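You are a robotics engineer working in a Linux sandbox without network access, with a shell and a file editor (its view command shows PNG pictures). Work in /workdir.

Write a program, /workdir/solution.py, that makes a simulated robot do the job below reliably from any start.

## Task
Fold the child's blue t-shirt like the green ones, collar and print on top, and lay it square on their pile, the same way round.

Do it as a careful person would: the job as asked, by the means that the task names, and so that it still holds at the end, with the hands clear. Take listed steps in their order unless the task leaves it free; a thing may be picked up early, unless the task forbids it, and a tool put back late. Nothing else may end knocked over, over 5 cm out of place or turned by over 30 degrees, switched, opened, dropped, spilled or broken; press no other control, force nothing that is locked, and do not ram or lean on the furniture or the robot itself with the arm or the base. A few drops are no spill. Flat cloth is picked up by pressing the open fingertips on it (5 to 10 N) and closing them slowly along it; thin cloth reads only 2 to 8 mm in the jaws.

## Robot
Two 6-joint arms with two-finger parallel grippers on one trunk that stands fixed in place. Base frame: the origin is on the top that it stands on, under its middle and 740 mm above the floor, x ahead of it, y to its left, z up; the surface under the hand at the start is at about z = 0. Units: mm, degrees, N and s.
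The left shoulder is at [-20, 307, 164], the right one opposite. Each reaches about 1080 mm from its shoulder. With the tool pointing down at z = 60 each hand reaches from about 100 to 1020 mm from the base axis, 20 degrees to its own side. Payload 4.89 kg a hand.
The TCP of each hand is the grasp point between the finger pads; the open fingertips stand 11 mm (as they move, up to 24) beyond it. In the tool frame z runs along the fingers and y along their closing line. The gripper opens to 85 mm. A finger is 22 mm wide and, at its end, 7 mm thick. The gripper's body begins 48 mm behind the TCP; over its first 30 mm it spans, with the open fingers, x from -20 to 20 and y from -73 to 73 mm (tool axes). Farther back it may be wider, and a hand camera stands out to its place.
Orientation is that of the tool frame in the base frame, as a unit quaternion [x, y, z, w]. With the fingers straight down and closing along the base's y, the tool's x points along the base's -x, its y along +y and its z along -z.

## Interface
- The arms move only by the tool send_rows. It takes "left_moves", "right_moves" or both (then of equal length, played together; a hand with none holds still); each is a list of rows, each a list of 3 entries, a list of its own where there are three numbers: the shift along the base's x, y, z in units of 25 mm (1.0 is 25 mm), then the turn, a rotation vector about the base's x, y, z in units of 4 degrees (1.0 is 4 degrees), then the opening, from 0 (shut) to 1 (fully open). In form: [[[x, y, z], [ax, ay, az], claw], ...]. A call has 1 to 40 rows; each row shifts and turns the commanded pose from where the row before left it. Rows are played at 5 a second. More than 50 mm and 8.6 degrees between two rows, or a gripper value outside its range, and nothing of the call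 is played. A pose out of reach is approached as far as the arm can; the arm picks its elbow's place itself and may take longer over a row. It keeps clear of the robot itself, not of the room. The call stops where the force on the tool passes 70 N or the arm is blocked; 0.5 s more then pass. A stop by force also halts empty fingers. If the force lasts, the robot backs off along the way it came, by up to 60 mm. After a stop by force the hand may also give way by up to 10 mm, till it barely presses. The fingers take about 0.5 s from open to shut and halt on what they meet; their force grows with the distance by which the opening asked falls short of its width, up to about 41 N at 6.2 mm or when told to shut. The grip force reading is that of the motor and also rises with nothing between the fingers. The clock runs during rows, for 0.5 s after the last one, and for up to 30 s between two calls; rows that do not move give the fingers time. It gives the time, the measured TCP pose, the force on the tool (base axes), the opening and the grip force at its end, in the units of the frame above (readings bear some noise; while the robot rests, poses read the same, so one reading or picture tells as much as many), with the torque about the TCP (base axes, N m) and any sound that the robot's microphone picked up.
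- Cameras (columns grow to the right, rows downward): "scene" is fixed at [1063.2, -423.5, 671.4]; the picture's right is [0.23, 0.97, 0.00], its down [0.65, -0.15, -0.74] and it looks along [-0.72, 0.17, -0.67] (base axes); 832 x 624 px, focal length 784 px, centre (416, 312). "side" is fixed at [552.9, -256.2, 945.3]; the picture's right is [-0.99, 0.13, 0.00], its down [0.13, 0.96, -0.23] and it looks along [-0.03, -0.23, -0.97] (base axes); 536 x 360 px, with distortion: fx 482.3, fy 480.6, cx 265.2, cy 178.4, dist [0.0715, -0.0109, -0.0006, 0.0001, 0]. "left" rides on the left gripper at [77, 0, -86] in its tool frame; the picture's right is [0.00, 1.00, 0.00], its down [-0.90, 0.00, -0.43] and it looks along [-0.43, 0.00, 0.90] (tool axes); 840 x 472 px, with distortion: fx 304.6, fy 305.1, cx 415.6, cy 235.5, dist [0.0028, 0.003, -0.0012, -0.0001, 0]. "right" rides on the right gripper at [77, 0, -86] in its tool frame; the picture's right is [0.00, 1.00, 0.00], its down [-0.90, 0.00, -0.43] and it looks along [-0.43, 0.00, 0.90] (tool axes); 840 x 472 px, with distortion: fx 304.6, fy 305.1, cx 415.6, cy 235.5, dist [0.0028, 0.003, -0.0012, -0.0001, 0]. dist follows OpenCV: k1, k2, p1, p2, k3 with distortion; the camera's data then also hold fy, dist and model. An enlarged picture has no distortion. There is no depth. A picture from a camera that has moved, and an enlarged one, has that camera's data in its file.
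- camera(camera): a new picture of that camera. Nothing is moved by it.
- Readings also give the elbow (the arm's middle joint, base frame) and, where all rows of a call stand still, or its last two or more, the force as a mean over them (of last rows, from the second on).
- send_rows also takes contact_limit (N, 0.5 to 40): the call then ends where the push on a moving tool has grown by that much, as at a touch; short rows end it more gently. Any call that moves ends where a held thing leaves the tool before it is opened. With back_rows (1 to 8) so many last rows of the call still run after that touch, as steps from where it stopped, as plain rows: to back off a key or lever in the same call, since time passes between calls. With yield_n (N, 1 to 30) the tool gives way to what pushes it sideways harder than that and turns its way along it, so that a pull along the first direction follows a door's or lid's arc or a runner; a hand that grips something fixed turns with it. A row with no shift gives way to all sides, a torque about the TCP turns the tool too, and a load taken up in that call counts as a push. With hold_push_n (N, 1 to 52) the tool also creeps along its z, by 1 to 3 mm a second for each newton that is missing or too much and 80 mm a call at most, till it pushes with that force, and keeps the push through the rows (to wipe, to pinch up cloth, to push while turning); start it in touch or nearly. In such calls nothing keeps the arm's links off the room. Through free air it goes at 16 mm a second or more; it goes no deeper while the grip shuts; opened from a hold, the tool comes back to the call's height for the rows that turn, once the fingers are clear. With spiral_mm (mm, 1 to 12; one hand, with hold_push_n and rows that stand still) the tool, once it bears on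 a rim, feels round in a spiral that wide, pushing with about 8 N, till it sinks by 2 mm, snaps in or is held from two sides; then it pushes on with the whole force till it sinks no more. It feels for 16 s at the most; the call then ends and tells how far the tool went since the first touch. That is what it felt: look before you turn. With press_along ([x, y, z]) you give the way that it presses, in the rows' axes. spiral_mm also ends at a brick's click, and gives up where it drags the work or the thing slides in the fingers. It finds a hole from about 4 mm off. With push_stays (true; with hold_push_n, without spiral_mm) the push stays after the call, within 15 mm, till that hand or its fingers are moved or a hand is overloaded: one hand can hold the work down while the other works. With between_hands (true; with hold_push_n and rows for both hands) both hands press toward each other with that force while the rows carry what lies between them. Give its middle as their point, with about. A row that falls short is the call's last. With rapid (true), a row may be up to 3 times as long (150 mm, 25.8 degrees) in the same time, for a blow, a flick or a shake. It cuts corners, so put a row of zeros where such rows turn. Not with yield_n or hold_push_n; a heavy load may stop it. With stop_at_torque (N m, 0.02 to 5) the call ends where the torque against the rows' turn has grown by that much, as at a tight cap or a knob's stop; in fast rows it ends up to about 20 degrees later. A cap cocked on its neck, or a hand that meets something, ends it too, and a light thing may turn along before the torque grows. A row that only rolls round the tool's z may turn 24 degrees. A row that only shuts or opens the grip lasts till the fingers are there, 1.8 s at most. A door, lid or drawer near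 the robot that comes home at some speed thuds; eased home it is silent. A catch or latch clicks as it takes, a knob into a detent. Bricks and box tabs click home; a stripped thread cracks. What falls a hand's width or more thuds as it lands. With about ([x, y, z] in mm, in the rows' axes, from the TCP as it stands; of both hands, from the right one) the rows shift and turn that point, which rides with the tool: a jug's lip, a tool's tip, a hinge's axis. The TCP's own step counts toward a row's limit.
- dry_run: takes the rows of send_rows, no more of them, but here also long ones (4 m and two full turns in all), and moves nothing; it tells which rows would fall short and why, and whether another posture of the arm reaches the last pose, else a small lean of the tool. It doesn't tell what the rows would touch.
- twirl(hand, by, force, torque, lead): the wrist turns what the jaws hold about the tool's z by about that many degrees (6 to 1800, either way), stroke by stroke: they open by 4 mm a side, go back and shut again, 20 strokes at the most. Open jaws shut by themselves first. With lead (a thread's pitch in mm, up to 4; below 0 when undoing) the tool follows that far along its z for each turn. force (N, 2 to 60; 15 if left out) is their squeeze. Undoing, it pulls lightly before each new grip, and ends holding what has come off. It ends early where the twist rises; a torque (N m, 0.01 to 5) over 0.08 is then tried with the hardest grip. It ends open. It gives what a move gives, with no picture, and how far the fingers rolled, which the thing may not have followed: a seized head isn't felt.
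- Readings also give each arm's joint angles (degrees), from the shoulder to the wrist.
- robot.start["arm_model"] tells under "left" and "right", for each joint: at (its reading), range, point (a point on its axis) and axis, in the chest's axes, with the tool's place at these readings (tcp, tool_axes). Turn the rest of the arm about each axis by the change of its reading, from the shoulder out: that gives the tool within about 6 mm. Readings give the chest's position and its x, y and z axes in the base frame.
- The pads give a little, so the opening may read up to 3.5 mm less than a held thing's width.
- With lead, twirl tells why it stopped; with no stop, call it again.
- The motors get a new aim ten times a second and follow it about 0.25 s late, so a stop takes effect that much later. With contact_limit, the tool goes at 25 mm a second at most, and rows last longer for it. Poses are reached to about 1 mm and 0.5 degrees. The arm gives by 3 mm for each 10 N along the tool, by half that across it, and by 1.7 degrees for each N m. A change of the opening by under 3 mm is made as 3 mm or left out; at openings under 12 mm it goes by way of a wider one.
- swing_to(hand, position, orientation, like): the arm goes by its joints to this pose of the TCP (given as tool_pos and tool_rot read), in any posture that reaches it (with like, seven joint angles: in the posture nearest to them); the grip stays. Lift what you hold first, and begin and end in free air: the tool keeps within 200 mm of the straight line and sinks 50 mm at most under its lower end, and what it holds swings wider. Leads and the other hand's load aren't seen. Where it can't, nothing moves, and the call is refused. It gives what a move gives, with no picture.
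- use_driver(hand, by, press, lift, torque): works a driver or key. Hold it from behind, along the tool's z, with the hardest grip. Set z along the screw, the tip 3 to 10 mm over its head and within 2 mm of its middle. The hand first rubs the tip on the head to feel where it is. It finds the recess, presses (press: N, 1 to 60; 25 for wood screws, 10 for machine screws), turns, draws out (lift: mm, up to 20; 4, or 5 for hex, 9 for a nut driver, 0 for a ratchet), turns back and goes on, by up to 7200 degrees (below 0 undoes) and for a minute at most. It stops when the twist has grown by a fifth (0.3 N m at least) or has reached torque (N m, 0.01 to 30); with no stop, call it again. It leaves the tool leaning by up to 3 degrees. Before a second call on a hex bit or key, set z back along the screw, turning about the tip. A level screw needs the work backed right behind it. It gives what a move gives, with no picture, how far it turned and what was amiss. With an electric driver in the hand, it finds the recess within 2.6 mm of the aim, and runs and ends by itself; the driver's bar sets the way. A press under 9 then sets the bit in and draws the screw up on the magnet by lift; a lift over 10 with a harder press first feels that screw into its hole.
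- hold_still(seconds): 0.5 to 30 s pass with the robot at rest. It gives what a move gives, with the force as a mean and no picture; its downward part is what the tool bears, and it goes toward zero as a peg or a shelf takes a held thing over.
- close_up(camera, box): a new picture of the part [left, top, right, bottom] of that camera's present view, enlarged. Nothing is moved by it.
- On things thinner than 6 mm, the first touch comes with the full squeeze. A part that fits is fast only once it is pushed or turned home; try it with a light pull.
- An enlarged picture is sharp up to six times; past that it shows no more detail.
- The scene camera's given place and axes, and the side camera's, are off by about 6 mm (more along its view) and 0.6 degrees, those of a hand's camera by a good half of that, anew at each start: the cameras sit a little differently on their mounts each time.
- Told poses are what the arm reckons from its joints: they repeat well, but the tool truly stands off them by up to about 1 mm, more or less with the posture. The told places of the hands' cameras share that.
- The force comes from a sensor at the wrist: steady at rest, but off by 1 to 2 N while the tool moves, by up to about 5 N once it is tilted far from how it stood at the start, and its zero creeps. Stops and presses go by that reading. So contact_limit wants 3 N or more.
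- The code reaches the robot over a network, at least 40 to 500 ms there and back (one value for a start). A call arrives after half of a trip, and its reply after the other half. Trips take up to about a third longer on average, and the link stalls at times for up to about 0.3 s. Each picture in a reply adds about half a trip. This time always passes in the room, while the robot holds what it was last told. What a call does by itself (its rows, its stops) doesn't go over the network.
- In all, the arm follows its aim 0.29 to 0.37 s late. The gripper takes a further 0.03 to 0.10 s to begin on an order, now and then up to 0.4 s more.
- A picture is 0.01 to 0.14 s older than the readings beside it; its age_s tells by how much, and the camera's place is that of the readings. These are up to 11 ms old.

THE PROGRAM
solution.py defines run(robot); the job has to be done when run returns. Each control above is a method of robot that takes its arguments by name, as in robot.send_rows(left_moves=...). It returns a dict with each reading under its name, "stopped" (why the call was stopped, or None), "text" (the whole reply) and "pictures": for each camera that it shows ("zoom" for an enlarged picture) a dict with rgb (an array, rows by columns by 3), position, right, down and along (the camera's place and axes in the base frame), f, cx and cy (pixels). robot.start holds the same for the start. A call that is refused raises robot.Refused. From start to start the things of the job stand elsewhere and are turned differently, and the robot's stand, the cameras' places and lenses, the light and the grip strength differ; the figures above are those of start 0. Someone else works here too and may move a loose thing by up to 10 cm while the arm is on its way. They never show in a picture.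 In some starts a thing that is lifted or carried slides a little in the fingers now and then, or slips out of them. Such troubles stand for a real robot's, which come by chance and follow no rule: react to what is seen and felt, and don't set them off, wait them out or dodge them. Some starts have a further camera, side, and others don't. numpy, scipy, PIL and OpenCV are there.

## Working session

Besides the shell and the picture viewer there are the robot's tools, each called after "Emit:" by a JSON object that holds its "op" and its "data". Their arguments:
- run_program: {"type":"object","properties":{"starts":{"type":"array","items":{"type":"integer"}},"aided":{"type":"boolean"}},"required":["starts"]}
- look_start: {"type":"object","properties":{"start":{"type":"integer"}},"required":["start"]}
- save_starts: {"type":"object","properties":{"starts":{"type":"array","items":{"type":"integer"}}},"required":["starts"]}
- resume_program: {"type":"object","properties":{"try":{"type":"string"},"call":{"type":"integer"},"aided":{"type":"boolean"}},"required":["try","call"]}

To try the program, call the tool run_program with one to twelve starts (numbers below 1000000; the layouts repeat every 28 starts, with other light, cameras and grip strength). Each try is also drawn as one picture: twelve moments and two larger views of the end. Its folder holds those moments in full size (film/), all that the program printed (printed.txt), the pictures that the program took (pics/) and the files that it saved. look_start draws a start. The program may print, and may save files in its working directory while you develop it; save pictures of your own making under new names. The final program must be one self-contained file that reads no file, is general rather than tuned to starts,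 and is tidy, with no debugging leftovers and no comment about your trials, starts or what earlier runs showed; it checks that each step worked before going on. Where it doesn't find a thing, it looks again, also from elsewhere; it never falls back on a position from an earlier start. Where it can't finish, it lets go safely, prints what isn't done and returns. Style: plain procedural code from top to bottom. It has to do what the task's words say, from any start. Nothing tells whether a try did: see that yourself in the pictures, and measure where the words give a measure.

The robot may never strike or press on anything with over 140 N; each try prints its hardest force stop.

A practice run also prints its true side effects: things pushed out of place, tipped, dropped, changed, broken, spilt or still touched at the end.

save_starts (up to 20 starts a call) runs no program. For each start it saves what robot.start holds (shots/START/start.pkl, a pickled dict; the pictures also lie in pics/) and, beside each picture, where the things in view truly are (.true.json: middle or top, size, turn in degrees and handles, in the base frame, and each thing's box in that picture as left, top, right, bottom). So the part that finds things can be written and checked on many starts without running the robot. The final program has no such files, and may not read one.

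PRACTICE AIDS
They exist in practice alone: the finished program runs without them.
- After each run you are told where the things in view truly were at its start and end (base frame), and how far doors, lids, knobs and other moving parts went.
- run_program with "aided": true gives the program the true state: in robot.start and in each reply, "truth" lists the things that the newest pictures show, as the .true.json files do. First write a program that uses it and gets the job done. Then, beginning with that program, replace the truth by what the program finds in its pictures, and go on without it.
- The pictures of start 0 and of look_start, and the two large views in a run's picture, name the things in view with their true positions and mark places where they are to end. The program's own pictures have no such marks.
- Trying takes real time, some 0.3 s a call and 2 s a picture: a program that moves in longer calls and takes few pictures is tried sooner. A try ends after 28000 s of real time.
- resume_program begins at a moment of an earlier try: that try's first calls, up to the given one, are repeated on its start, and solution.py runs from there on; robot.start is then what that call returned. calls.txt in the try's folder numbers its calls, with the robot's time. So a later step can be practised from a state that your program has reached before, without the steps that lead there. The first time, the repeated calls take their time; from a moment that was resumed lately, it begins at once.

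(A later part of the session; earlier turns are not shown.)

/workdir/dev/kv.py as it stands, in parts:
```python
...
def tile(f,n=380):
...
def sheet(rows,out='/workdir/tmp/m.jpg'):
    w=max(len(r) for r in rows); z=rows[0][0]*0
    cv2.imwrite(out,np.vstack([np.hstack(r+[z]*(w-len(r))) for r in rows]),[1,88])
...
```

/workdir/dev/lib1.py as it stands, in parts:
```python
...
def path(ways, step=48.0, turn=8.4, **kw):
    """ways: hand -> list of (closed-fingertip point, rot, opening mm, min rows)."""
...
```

View /workdir/tmp/m.jpg

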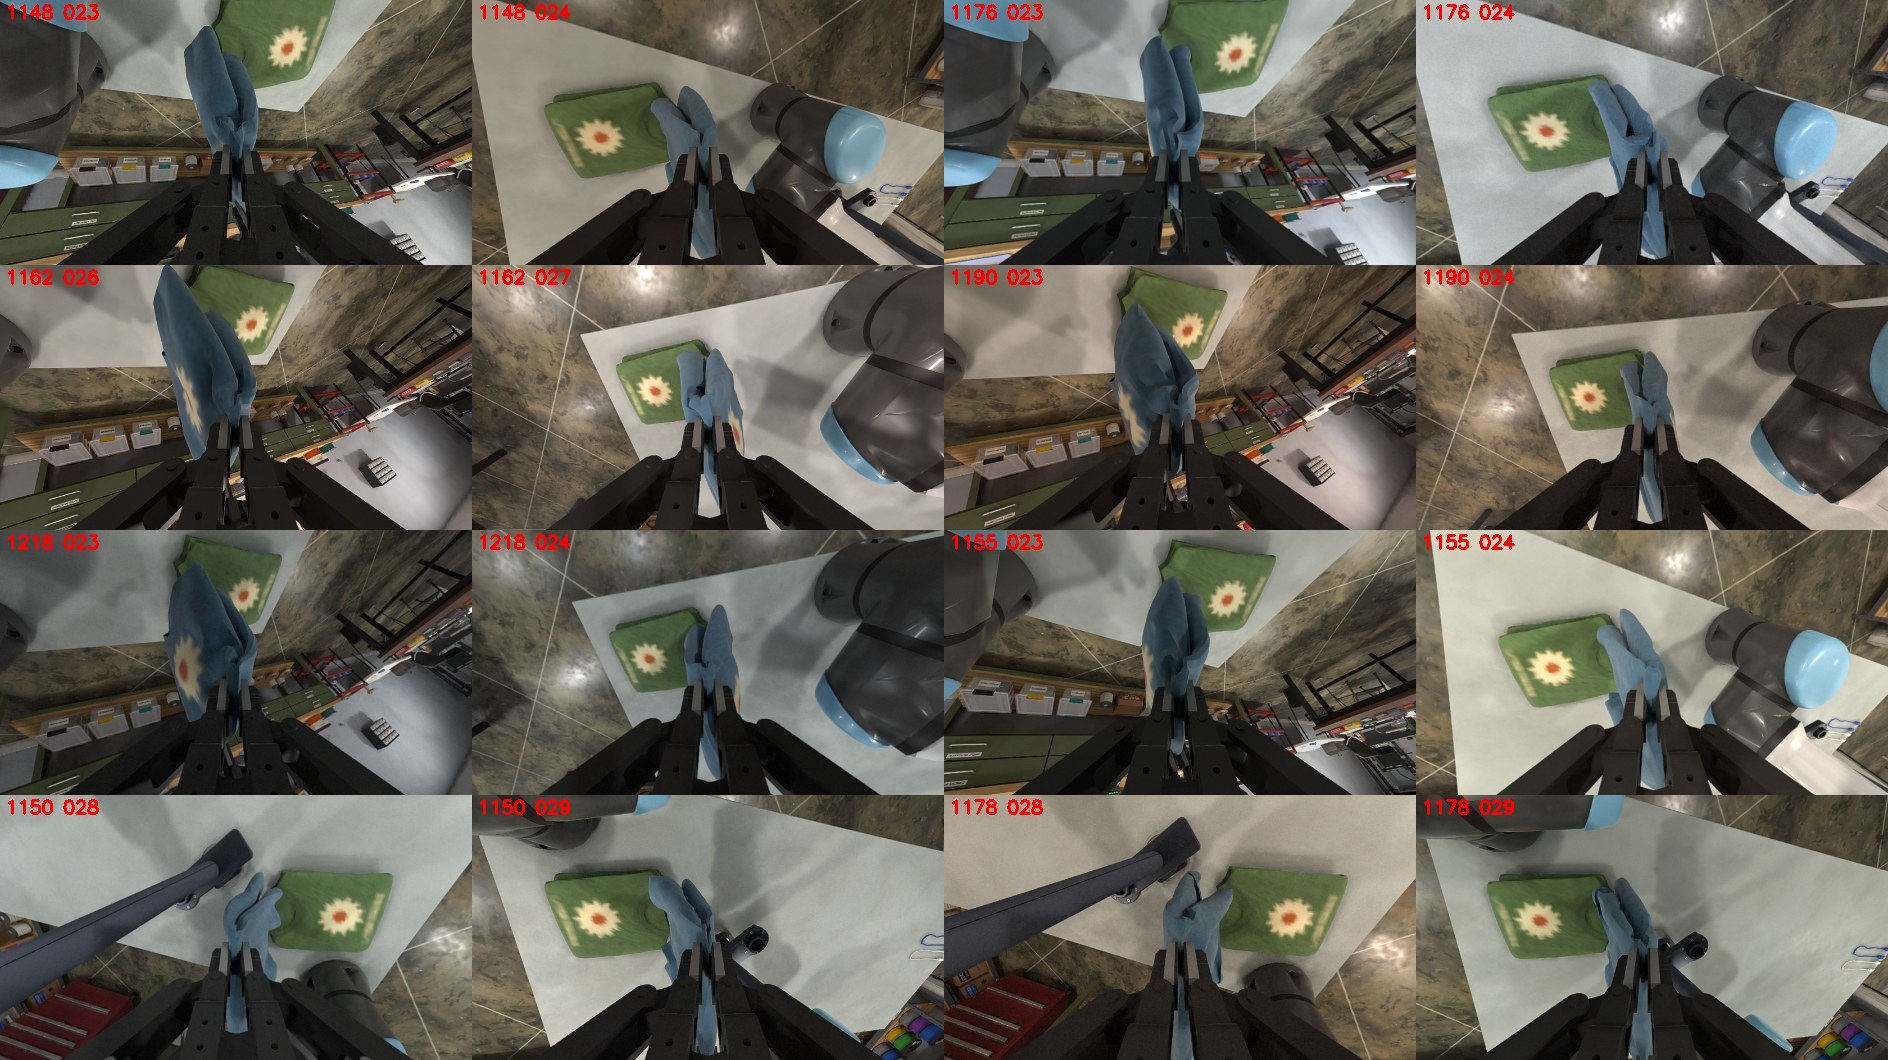

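```bash
cd /workdir; for s in 1150 1178 1148 1162; do echo == $s; sed -n '/^packet/,/^pulls/p' runs/033_start$s/log.txt | grep -v "^   T" | cut -c1-330; done; cat dev/tp4.py; sed -n 1,200p dev/mock2.py
```

```text
== 1150
packet (289 102) -58 176 225 -58 185 38124
plan -13 (left (244 57 10 32 7.2 4.5 40) (154 -316 61 81 -27 -5.6 0.0)) (right (350 122 10 32 -14 -8.4 40) (228 -217 61 44 -67 0.7 0.0))
plan -114 (left (244 57 10 32 -19 -12 40) (130 -299 89 69 -29 -17 0.0)) (right (350 122 10 -148 -63 -39 40) (204 -199 89 -134 -61 -11 0.0))
plan 7.6 (left (350 122 10 -148 0.0 0.0 40) (163 -169 139 -126 -30 22 0.0)) (right (244 57 10 32 0.0 0.0 40) (90 -269 139 54 -6.4 -16 0.0))
  #103 t=298.8 real 36 (l (350 122 102) w40.0 F (-0.2 -0.1 0.1) off1) (r (244 56 100) w39.2 F (-0.3 -0.4 0.8) off3) 
dry every row is in reach
rest 4
  #105 t=300.4 real 3 (l (350 122 103) w40.0 F (0.1 0.0 0.9) off0) (r (244 57 100) w38.9 F (-0.1 -0.1 0.6) off2) 
  pic 26 still_there left
still left 0.0 23244
  pic 27 still_there right
still right 0.0 23724
dry every row is in reach
  #109 t=302.6 real 9 (l (349 122 33) w40.0 F (-0.2 -0.4 0.9) off0) (r (244 56 31) w39.2 F (-0.6 0.3 3.3) off2) 
  #110 t=303.9 real 22 (l (349 122 31) w40.0 F (-0.5 -0.3 2.9) off1) (r (244 57 30) w39.2 F (-1.6 -0.2 5.7) off2) 
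  #111 t=305.4 real 28 (l (350 122 30) w40.0 F (-1.5 -0.3 5.5) off0) (r (245 56 30) w39.2 F (-2.0 -0.1 6.7) off0) 
  #112 t=307.8 real 50 (l (350 122 33) w8.4 F (-1.5 0.6 9.4) off0) (r (244 57 32) w6.4 F (0.1 1.1 6.8) off0) 
  #113 t=316.6 real 186 (l (120 -62 318) w7.6 F (-0.7 -0.2 0.1) off0) (r (40 -156 319) w5.9 F (0.2 -0.1 -0.7) off1) 
  #114 t=318.5 real 94 (l (47 -84 318) w7.6 F (-0.2 -0.6 -0.1) off1) (r (-26 -185 319) w5.9 F (-0.5 0.4 -0.6) off1) 
  pic 28 glance left
  pic 29 glance right
pile now ((120 -207) 143 186 217)
  #117 t=323.0 real 186 (l (175 -177 158) w7.3 F (-3.6 -1.0 0.6) off1) (r (85 -258 162) w5.3 F (-0.6 0.6 0.4) off1) 
  #118 t=324.7 real 85 (l (189 -188 242) w24.4 F (-2.8 -0.4 0.3) off1) 
  #119 t=326.2 real 66 (r (116 -281 124) w4.8 F (0.1 0.3 0.5) off1) 
  #120 t=327.9 real 31 (r (119 -273 212) w23.5 F (-0.4 0.6 -0.4) off0) 
  #121 t=332.9 real 18 (l (402 468 324) w85.1 F (0.3 0.0 0.3) off0) (r (189 -211 401) w85.1 F (-0.1 0.0 -1.3) off1) 
  pic 30 look_on_pile right
  #123 t=335.0 real 16 (l (402 468 324) w85.1 F (0.1 -0.2 -0.3) off0) (r (349 -212 402) w85.1 F (-0.9 -0.3 -0.9) off1) 
  pic 31 look_on_pile right
  #125 t=337.9 real 20 (l (402 468 324) w85.1 F (0.4 -0.7 0.0) off0) (r (58 -211 402) w85.1 F (0.5 0.0 -1.0) off1) 
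  pic 32 look_on_pile right
pulls (23 11 28 0.0) 23
== 1178
packet (290 112) -59 184 230 -59 195 40844
plan 8.8 (left (354 133 10 -149 -0.9 -0.5 40) (238 -215 61 -133 -47 3.8 0.0)) (right (241 65 10 31 0.5 0.3 40) (163 -324 61 59 -40 -1.6 0.0))
  #98 t=292.7 real 27 (l (353 135 103) w40.5 F (-0.6 0.3 -0.1) off2) (r (239 64 101) w41.1 F (0.4 0.1 0.7) off1) 
dry right hand would fall short: row 38, 39, 40 (row 38: the arm would meet the robot's body; short by 12.0 mm and 3.0 degrees; no clear posture reaches the last pose from here; it does with the tool turned by [-6.0, -13.0, 5.0] degrees about the base axes)
plan 7.6 (left (354 133 10 -149 -0.9 -0.5 40) (213 -198 90 -125 -52 11 0.0)) (right (241 65 10 31 0.5 0.3 40) (138 -307 90 65 -26 -20 0.0))
  #100 t=302.1 real 14 (l (353 135 103) w40.5 F (-0.3 0.7 0.0) off2) (r (240 64 101) w41.1 F (0.8 0.0 0.8) off2) 
dry every row is in reach
rest 2
  #102 t=304.2 real 4 (l (354 135 104) w40.5 F (-0.6 0.2 0.0) off2) (r (240 63 101) w41.1 F (-0.2 0.1 0.0) off2) 
  pic 26 still_there left
still left 0.0 23924
  pic 27 still_there right
still right 0.0 24224
dry every row is in reach
  #106 t=307.5 real 14 (l (353 136 34) w40.8 F (0.2 -0.3 2.0) off2) (r (240 63 32) w41.7 F (0.5 -0.2 3.2) off2) 
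  #107 t=309.1 real 44 (l (354 135 32) w40.8 F (-0.2 0.3 3.4) off3) (r (240 63 31) w41.7 F (0.8 0.2 4.9) off2) 
  #108 t=310.8 real 52 (l (354 135 31) w40.8 F (-0.2 0.1 5.5) off0) (r (240 64 30) w41.7 F (-0.5 -0.2 6.1) off0) 
  #109 t=314.0 real 92 (l (354 135 33) w4.4 F (-0.8 0.9 8.4) off0) (r (240 63 33) w6.5 F (-0.3 0.0 8.6) off0) 
  #110 t=322.9 real 248 (l (133 -58 323) w3.6 F (-0.3 0.4 -0.2) off1) (r (49 -159 324) w6.0 F (-0.1 0.9 -1.1) off1) 
  #111 t=325.3 real 54 (l (48 -86 323) w3.6 F (-0.2 0.1 0.6) off2) (r (-26 -197 324) w6.0 F (-0.2 0.7 -0.2) off1) 
  pic 28 glance left
  pic 29 glance right
pile now ((130 -207) 146 198 239)
  #114 t=331.4 real 99 (l (230 -202 104) w3.2 F (-2.0 -0.7 1.2) off1) (r (142 -296 110) w6.0 F (0.4 1.0 1.8) off1) 
  #115 t=333.4 real 25 (l (255 -206 181) w24.5 F (-0.6 0.1 0.7) off2) 
  #116 t=334.5 real 20 (r (154 -305 95) w5.6 F (-0.7 0.2 1.5) off2) 
  #117 t=336.5 real 14 (r (167 -295 180) w23.6 F (-0.8 -0.2 0.6) off0) 
  #118 t=342.4 real 10 (l (400 468 324) w85.2 F (0.0 0.6 -0.2) off1) (r (194 -216 402) w82.8 F (-1.1 0.4 -0.6) off1) 
  pic 30 look_on_pile right
  #120 t=345.0 real 10 (l (401 468 324) w85.2 F (-0.3 0.3 -0.3) off1) (r (354 -215 401) w82.8 F (-0.8 0.4 0.0) off0) 
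  pic 31 look_on_pile right
  #122 t=348.6 real 10 (l (401 468 324) w85.2 F (-0.2 0.4 -0.5) off1) (r (64 -216 401) w82.8 F (-0.7 0.2 -0.2) off1) 
  pic 32 look_on_pile right
pulls (13 29 17 3.8) 13
== 1148
packet (330 30) -72 180 215 -72 188 37632
plan -29 (left (396 36 10 -162 -1.7 -0.6 40) (512 -582 60 -95 24 -59 0.0)) (right (274 -4.4 10 18 2.5 0.8 40) (461 -699 60 35 -43 22 0.0))
plan 3.3 (left (396 36 10 -162 -1.7 -0.6 40) (486 -570 86 -95 17 -57 0.0)) (right (274 -4.4 10 18 2.5 0.8 40) (435 -688 86 44 -45 14 0.0))
  #77 t=219.5 real 22 (l (396 36 102) w41.6 F (-1.3 0.2 0.6) off1) (r (273 -5.7 102) w41.6 F (-0.4 0.8 0.3) off1) 
dry every row is in reach
rest 2
  #79 t=221.4 real 3 (l (396 36 102) w41.6 F (-0.8 -0.2 0.8) off1) (r (273 -5.7 102) w41.6 F (-0.4 0.7 -0.1) off1) 
  pic 21 still_there left
still left 0.0 23156
  pic 22 still_there right
still right 0.0 23964
dry every row is in reach
  #83 t=223.7 real 11 (l (396 36 33) w42.0 F (-1.1 -0.4 2.4) off1) (r (273 -5.3 33) w41.6 F (0.1 0.8 2.0) off1) 
  #84 t=225.7 real 31 (l (396 36 31) w39.2 F (-0.3 -0.8 5.2) off1) (r (273 -5.3 30) w42.0 F (0.3 0.8 4.2) off1) 
  #85 t=227.9 real 32 (l (396 36 31) w39.2 F (-1.9 -0.6 6.3) off0) (r (274 -5.6 30) w39.2 F (-0.1 0.4 7.6) off0) 
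  #86 t=230.4 real 45 (l (396 36 33) w6.8 F (0.4 -0.9 6.4) off0) (r (274 -5.0 32) w7.2 F (0.5 1.6 5.6) off0) 
  #87 t=239.2 real 139 (l (332 -414 308) w6.4 F (-1.1 -1.5 -0.7) off1) (r (271 -536 308) w6.8 F (0.5 1.4 0.5) off1) 
  #88 t=241.1 real 30 (l (309 -482 305) w6.4 F (-2.4 -4.1 -2.2) off1) (r (266 -614 308) w6.8 F (0.4 2.3 0.7) off1) 
  pic 23 glance left
  pic 24 glance right
pile now ((405 -597) 156 185 225)
  #91 t=246.6 real 91 (l (465 -545 98) w6.0 F (-4.2 -7.7 -2.2) off1) (r (452 -691 102) w6.8 F (0.6 4.2 2.8) off1) 
  #92 t=248.9 real 45 (l (458 -520 173) w24.0 F (-2.9 -4.3 -2.3) off1) 
  #93 t=250.1 real 27 (r (477 -704 76) w6.8 F (-0.3 1.0 2.7) off1) 
  #94 t=252.1 real 31 (r (498 -710 157) w23.6 F (0.2 0.5 1.9) off1) 
  #95 t=258.9 real 13 (l (400 468 323) w85.2 F (0.2 0.3 0.2) off1) (r (478 -605 402) w82.8 F (0.1 0.4 0.8) off0) 
  pic 25 look_on_pile right
pulls (6.6 0.0 11 14) 6.6
== 1162
packet (338 27) -73 175 215 -72 184 36600
plan -284 (left (401 31 10 -163 -2.0 -0.6 40) (525 -666 60 -108 24 -60 0.0)) (right (283 -5.4 10 17 3.8 1.2 40) (443 -758 60 17 -26 21 0.0))
plan -199 (left (401 31 10 -163 -2.0 -0.6 40) (504 -647 86 -110 23 -61 0.0)) (right (283 -5.4 10 17 3.8 1.2 40) (422 -739 86 23 -28 19 0.0))
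plan -57 (left (401 31 10 -163 -2.0 -0.6 40) (467 -615 135 -113 23 -63 0.0)) (right (283 -5.4 10 17 3.8 1.2 40) (386 -707 135 23 -24 22 0.0))
plan -4.6 (left (401 31 10 -163 -2.0 -0.6 40) (449 -599 159 -115 21 -63 0.0)) (right (283 -5.4 10 17 3.8 1.2 40) (368 -691 159 33 -17 17 0.0))
  #91 t=274.1 real 42 (l (400 30 102) w40.1 F (0.3 0.0 0.3) off1) (r (282 -6.5 103) w38.8 F (-0.4 0.6 0.6) off1) 
dry every row is in reach
rest 5
  #93 t=276.0 real 3 (l (402 30 102) w40.1 F (0.4 0.2 0.4) off2) (r (282 -6.0 103) w38.8 F (-0.2 0.6 1.0) off1) 
  pic 24 still_there left
still left 0.0 23584
  pic 25 still_there right
still right 0.0 23840
dry every row is in reach
  #97 t=278.7 real 11 (l (401 30 33) w40.1 F (-0.1 0.1 2.3) off1) (r (282 -5.9 33) w39.1 F (-0.8 0.5 2.2) off1) 
  #98 t=280.1 real 23 (l (401 30 31) w40.1 F (-0.3 0.5 4.5) off1) (r (282 -6.3 32) w39.1 F (-1.0 0.8 5.7) off1) 
  #99 t=281.7 real 29 (l (402 30 30) w40.5 F (-0.8 -0.3 7.1) off0) (r (282 -6.2 31) w39.1 F (-1.0 0.4 6.4) off0) 
  #100 t=288.5 real 186 (l (401 30 33) w7.1 F (0.6 0.8 6.9) off0) (r (282 -5.9 33) w6.8 F (-0.3 2.0 6.4) off0) 
  #101 t=297.3 real 158 (l (370 -435 308) w6.1 F (-0.7 0.3 -0.7) off1) (r (285 -532 309) w6.5 F (-0.2 1.6 0.4) off0) 
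  #102 t=299.1 real 30 (l (358 -503 305) w6.1 F (-0.6 -0.6 -1.3) off1) (r (278 -612 308) w6.1 F (0.2 2.0 0.8) off1) 
  pic 26 glance left
  pic 27 glance right
pile now ((431 -639) 45 226 149)
  #105 t=303.4 real 64 (l (430 -567 169) w4.8 F (-1.5 -1.5 -1.5) off2) (r (374 -697 180) w6.1 F (0.6 2.9 1.0) off1) 
  #106 t=305.9 real 52 (l (422 -540 240) w24.1 F (-0.2 0.3 -1.4) off2) 
  #107 t=308.3 real 66 (r (449 -764 81) w5.4 F (-0.9 1.7 1.5) off1) 
  #108 t=310.1 real 22 (r (457 -773 169) w23.5 F (-0.3 0.3 0.3) off1) 
  #109 t=317.2 real 11 (l (401 469 324) w83.0 F (0.8 0.0 -0.4) off2) (r (490 -653 401) w85.3 F (0.0 1.0 0.3) off1) 
  pic 28 look_on_pile right
pulls (15 0.0 15 12) 14
from tp import *
for n in [int(a) for a in sys.argv[1:] if a[0]!='-']:
  for cut in (12,10,9,8,7,6):
    p=setup(n); t=time.time(); plan,m=sol.turnover_plan(p,np.array([-60,60]),0,sol.LAYING[:cut])
    goal=frame(place(now.pile,0,p.length/2+3),now.pile.angle+180)
    print(n,sol.LAYING[cut-1],'merit %.0f room %s cpu %.0f'%(m,rooms(sample(plan,20)).min(1).astype(int),time.time()-t))
    for h,w in plan.items():
        w=w[-cut:][1::2]
        print('  ',h[0],'z',w[:,2].astype(int).tolist(),'fw',(w[:,4:6]@goal.along).astype(int).tolist(),'out',(np.sign(measure(goal,w[:,:2])[0])*(w[:,4:6]@goal.across)).astype(int).tolist(),'tw',((w[:,3]-goal.angle)%180-90).astype(int).tolist(),flush=True)
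import sys; sys.path.insert(0,'/workdir/dev')
from t_see import *
from scipy.spatial.transform import Rotation as Rot
import sol
V='-v' in sys.argv
LOG=[]
def nt(*a):
    LOG.append(a)
    if V: print(' ',*[sol._f(x) for x in a])
sol.note=nt; sol.keep=lambda *a:0; sol.logged=lambda r:r
def layout(n):
    f=f'/workdir/tmp/lay{n}.pkl'
    if os.path.exists(f): return pickle.load(open(f,'rb'))
    m=n if glob.glob(f'/workdir/runs/00[67]_start{n}') else 20 if n==22 else 7
    pics=[geo.load(f) for f in sorted(glob.glob(f'/workdir/runs/00[67]_start{m}/pics/00[2356]_[lr]*.png'))]
    v=np.zeros(GRID.shape[:2],np.uint8)
    for p in pics: v=merged(v,vw(p,0.))
    table=fit_table(v); b,g=truth(n)
    pile=frame(np.mean([x['centre'][:2] for x in g],0),g[-1]['yaw']+90) if g else frame((126,-210),144)
    pile.width,pile.length=185,224
    heap=None
    if n==2:
        now.table=table; p=min(pics,key=lambda p:np.linalg.norm(p['position'][:2]-b['centre'][:2]-np.array([60,0]))); s=seen_of(vw(p,12.)); heap=(s.points,s.print)
    r=dict(table=table,pile=pile,c=np.array(b['own_corners'])[2:,:2],heap=heap); pickle.dump(r,open(f,'wb')); return r
def ax(c): return frame(c.mean(0),angle_of(c[1]-c[0]))
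def cells(p): return np.round((np.asarray(p)-[-150,-900])/2).astype(int)
def poly(v,pts,c): cv2.fillPoly(v,[cells(pts)[:,::-1].astype(np.int32)],int(c))
def sym(h): h=np.array(h,float); return np.vstack([h,h[::-1]*[-1,1]])
def rect(b): return [place(b,a*b.width/2,d*b.length/2) for a,d in((1,1),(1,-1),(-1,-1),(-1,1))]
def daisy(v,p): cv2.circle(v,tuple(int(x) for x in cells(p)[::-1]),18,PRINT,-1)
FULL=[(157,0),(157,255),(205,258),(240,325),(135,385),(50,430),(0,415)]; STRIP=[(77,0),(90,400),(50,430),(0,415)]
class R:
    class Refused(Exception): pass
    def __init__(s,n):
        s.start=pickle.load(open(f'/workdir/shots/{n}/start.pkl','rb')); s.r=dict(s.start); s.L=layout(n); s.stage=0; s.rooms={}; s.rows=0; s.pics=0; s.prev=None
    def view(s):
        s.pics+=1
        v=np.full(GRID.shape[:2],OTHER,np.uint8); L=s.L; poly(v,rect(L['table']),TABLE); poly(v,rect(L['pile']),GREEN); daisy(v,place(L['pile'],0,-42))
        if s.stage==0:
            L2=layout(2)
            for pts,c in zip(L2['heap'],(BLUE,PRINT)):
                m=np.zeros(v.shape,bool); q=cells(place(ax(L['c']),*measure(ax(L2['c']),pts))); m[q[:,0],q[:,1]]=1; v[shrunk(grown(m,1),1)]=c
            return v
        site=s.site; P=lambda h:place(site,*np.array(h,float).T)
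        if s.stage==1: poly(v,P(sym([(147,site.lead),(155,site.lead+190),(220,site.lead+220),(200,site.lead+255),(0,site.lead+255)])),BLUE); daisy(v,place(site,0,site.lead+230))
        if s.stage==2: poly(v,P(sym(FULL)),BLUE)
        if s.stage==3: poly(v,P(FULL+[(-u,w) for u,w in STRIP[::-1]]),BLUE)
        if s.stage==4: poly(v,P(sym([(87,20),(94,230),(50,260),(0,245)] if sol.now.pose['left'][6]==0 else STRIP)),BLUE)
        if s.stage==5: poly(v,P(sym([(85,200-170*site.draped),(90,428-170*site.draped)])),BLUE)
        if s.stage>=6:
            b=L['pile']; w=[70 if s.stage<k else 92 for k in (7,8)]; poly(v,place(b,np.array([-92,92,w[0],-w[1]]),np.array([-112,-112,112,112])),BLUE); daisy(v,place(b,0,-22))
        return v
    def dry_run(s,**kw):
        assert all(len(v)<=40 for v in kw.values()); json.dumps(kw); return {'text':'every row is in reach'}
    def camera(s,**kw): return {'pictures':{'scene':None}}
    def send_rows(s,**kw):
        r=dict(s.r); fr=sys._getframe(2); who=fr.f_code.co_name
        for h in HANDS:
            rows=kw.get(h+'_moves')
            if not rows: continue
            assert 1<=len(rows)<=40; json.dumps(rows)
            if 'contact_limit' in kw: rows=rows[:-2]
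            for d,a,g in rows:
                assert np.linalg.norm(d)<=2 and np.linalg.norm(a)*4<=8.6 and 0<=g<=1,(d,a,g,who)
                r[h+'_tool_pos']=(np.array(r[h+'_tool_pos'])+np.array(d)*25).round(2).tolist()
                r[h+'_tool_rot']=(Rot.from_rotvec(np.radians(np.array(a)*4))*Rot.from_quat(r[h+'_tool_rot'])).as_quat().tolist()
                r[h+'_width']=max(85*g,3)
            n=len(rows)
        if who=='release': s.stage+=1
        r['stopped']='touch' if 'contact_limit' in kw else None
        s.rows+=n; r['time']+=0.6+0.2*n; s.r=r; r['left_ft_force']=r['right_ft_force']=[0,0,7 if 'hold_push_n' in kw else 0]; return r
_move=sol.move
def mv(ways,pace=45.,**o):
    r=now.robot; who=sys._getframe(1).f_code.co_name; k=len(next(iter(ways.values())))
    sm=sample({h:[now.pose[h],*ways.get(h,[now.pose[h]]*k)] for h in HANDS})
    key=(r.stage,'tr' if who=='travel' else 'op'); r.rooms[key]=min(r.rooms.get(key,99),rooms(sm).min())
    ok=_move(ways,pace,**o)
    if who=='release': r.stage+=1
    return ok
sol.move=mv
sol.top_view=lambda h,z: now.robot.view()
_sp=sol.spread_shirt; _lo=sol.lay_out
def lo(plan):
    now.robot.site=sys._getframe(1).f_locals.get('chosen') or now.robot.site; now.robot.__dict__.setdefault('op1',[(h[0],int(np.linalg.norm(w[0][4:6])),int(w[0][2])) for h,w in plan.items()]); return _lo(plan)
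sol.lay_out=lo
if __name__=='__main__':
  layout(2)
  for n in [int(a) for a in sys.argv[1:] if a[0]!='-'] or range(28):
    r=R(n); LOG.clear(); t=time.process_time(); sol.run(r)
    print(n,'st',r.stage,'site',sol._f([r.site.origin,r.site.angle,int(r.site.draped),r.site.lead]),'T%.0f cpu%.0f pics%d'%(r.r['time'],time.process_time()-t,r.pics),'op',[int(r.rooms.get((k,'op'),99)) for k in range(8)],'tr',[int(r.rooms.get((k,'tr'),99)) for k in range(8)],'plans',[int(a[1]) for a in LOG if a[0]=='plan'][-8:],'hands',[len(a)-2 for a in LOG if a[0]=='plan'][-4:],'op1',r.op1,flush=True)
```

```bash
cd /workdir; export OMP_NUM_THREADS=1 OPENBLAS_NUM_THREADS=1; cat > /tmp/v.py <<'E'
import sys; sys.path.insert(0,'/workdir/dev')
from kv import *
rows=[]
for s in (1150,1178):
    fs=sorted(glob.glob(f'/workdir/runs/033_start{s}/k_*.pkl')); fs=[f for f in fs if 'survey' not in f and 'still' not in f and 'glance' not in f][:17]
    t=[tile(f,235) for f in fs[:16]]; rows+=[t[:8],t[8:]]
sheet(rows)
E
python /tmp/v.py; for s in 1150 1178; do grep -E "^(pile|site|table|hem|spread)" runs/033_start$s/log.txt; done
```

```text
table (-149 386) 46 1608 696
pile (116 -211) 144 191 229
site (207 259) -60 31 False 175
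hem (310 111) -63 291 1.0 -14
hem (203 262) -59 304 1.0 -8.5
spread (203 262) -54 390 (377 353) -205 250 122160
hem (203 262) -59 304 1.0 -8.5
hem (204 265) -62 304 1.0 -5.3
spread (204 265) -59 417 (386 393) -196 188 132808
pile now ((120 -207) 143 186 217)
table (-153 373) 46 1620 720
pile (121 -216) 146 191 228
site (217 249) -60 32 False 175
hem (315 102) -65 301 1.0 -16
hem (204 272) -61 312 1.0 -1.7
spread (204 272) -61 431 (395 404) -245 236 144492
pile now ((130 -207) 146 198 239)
```

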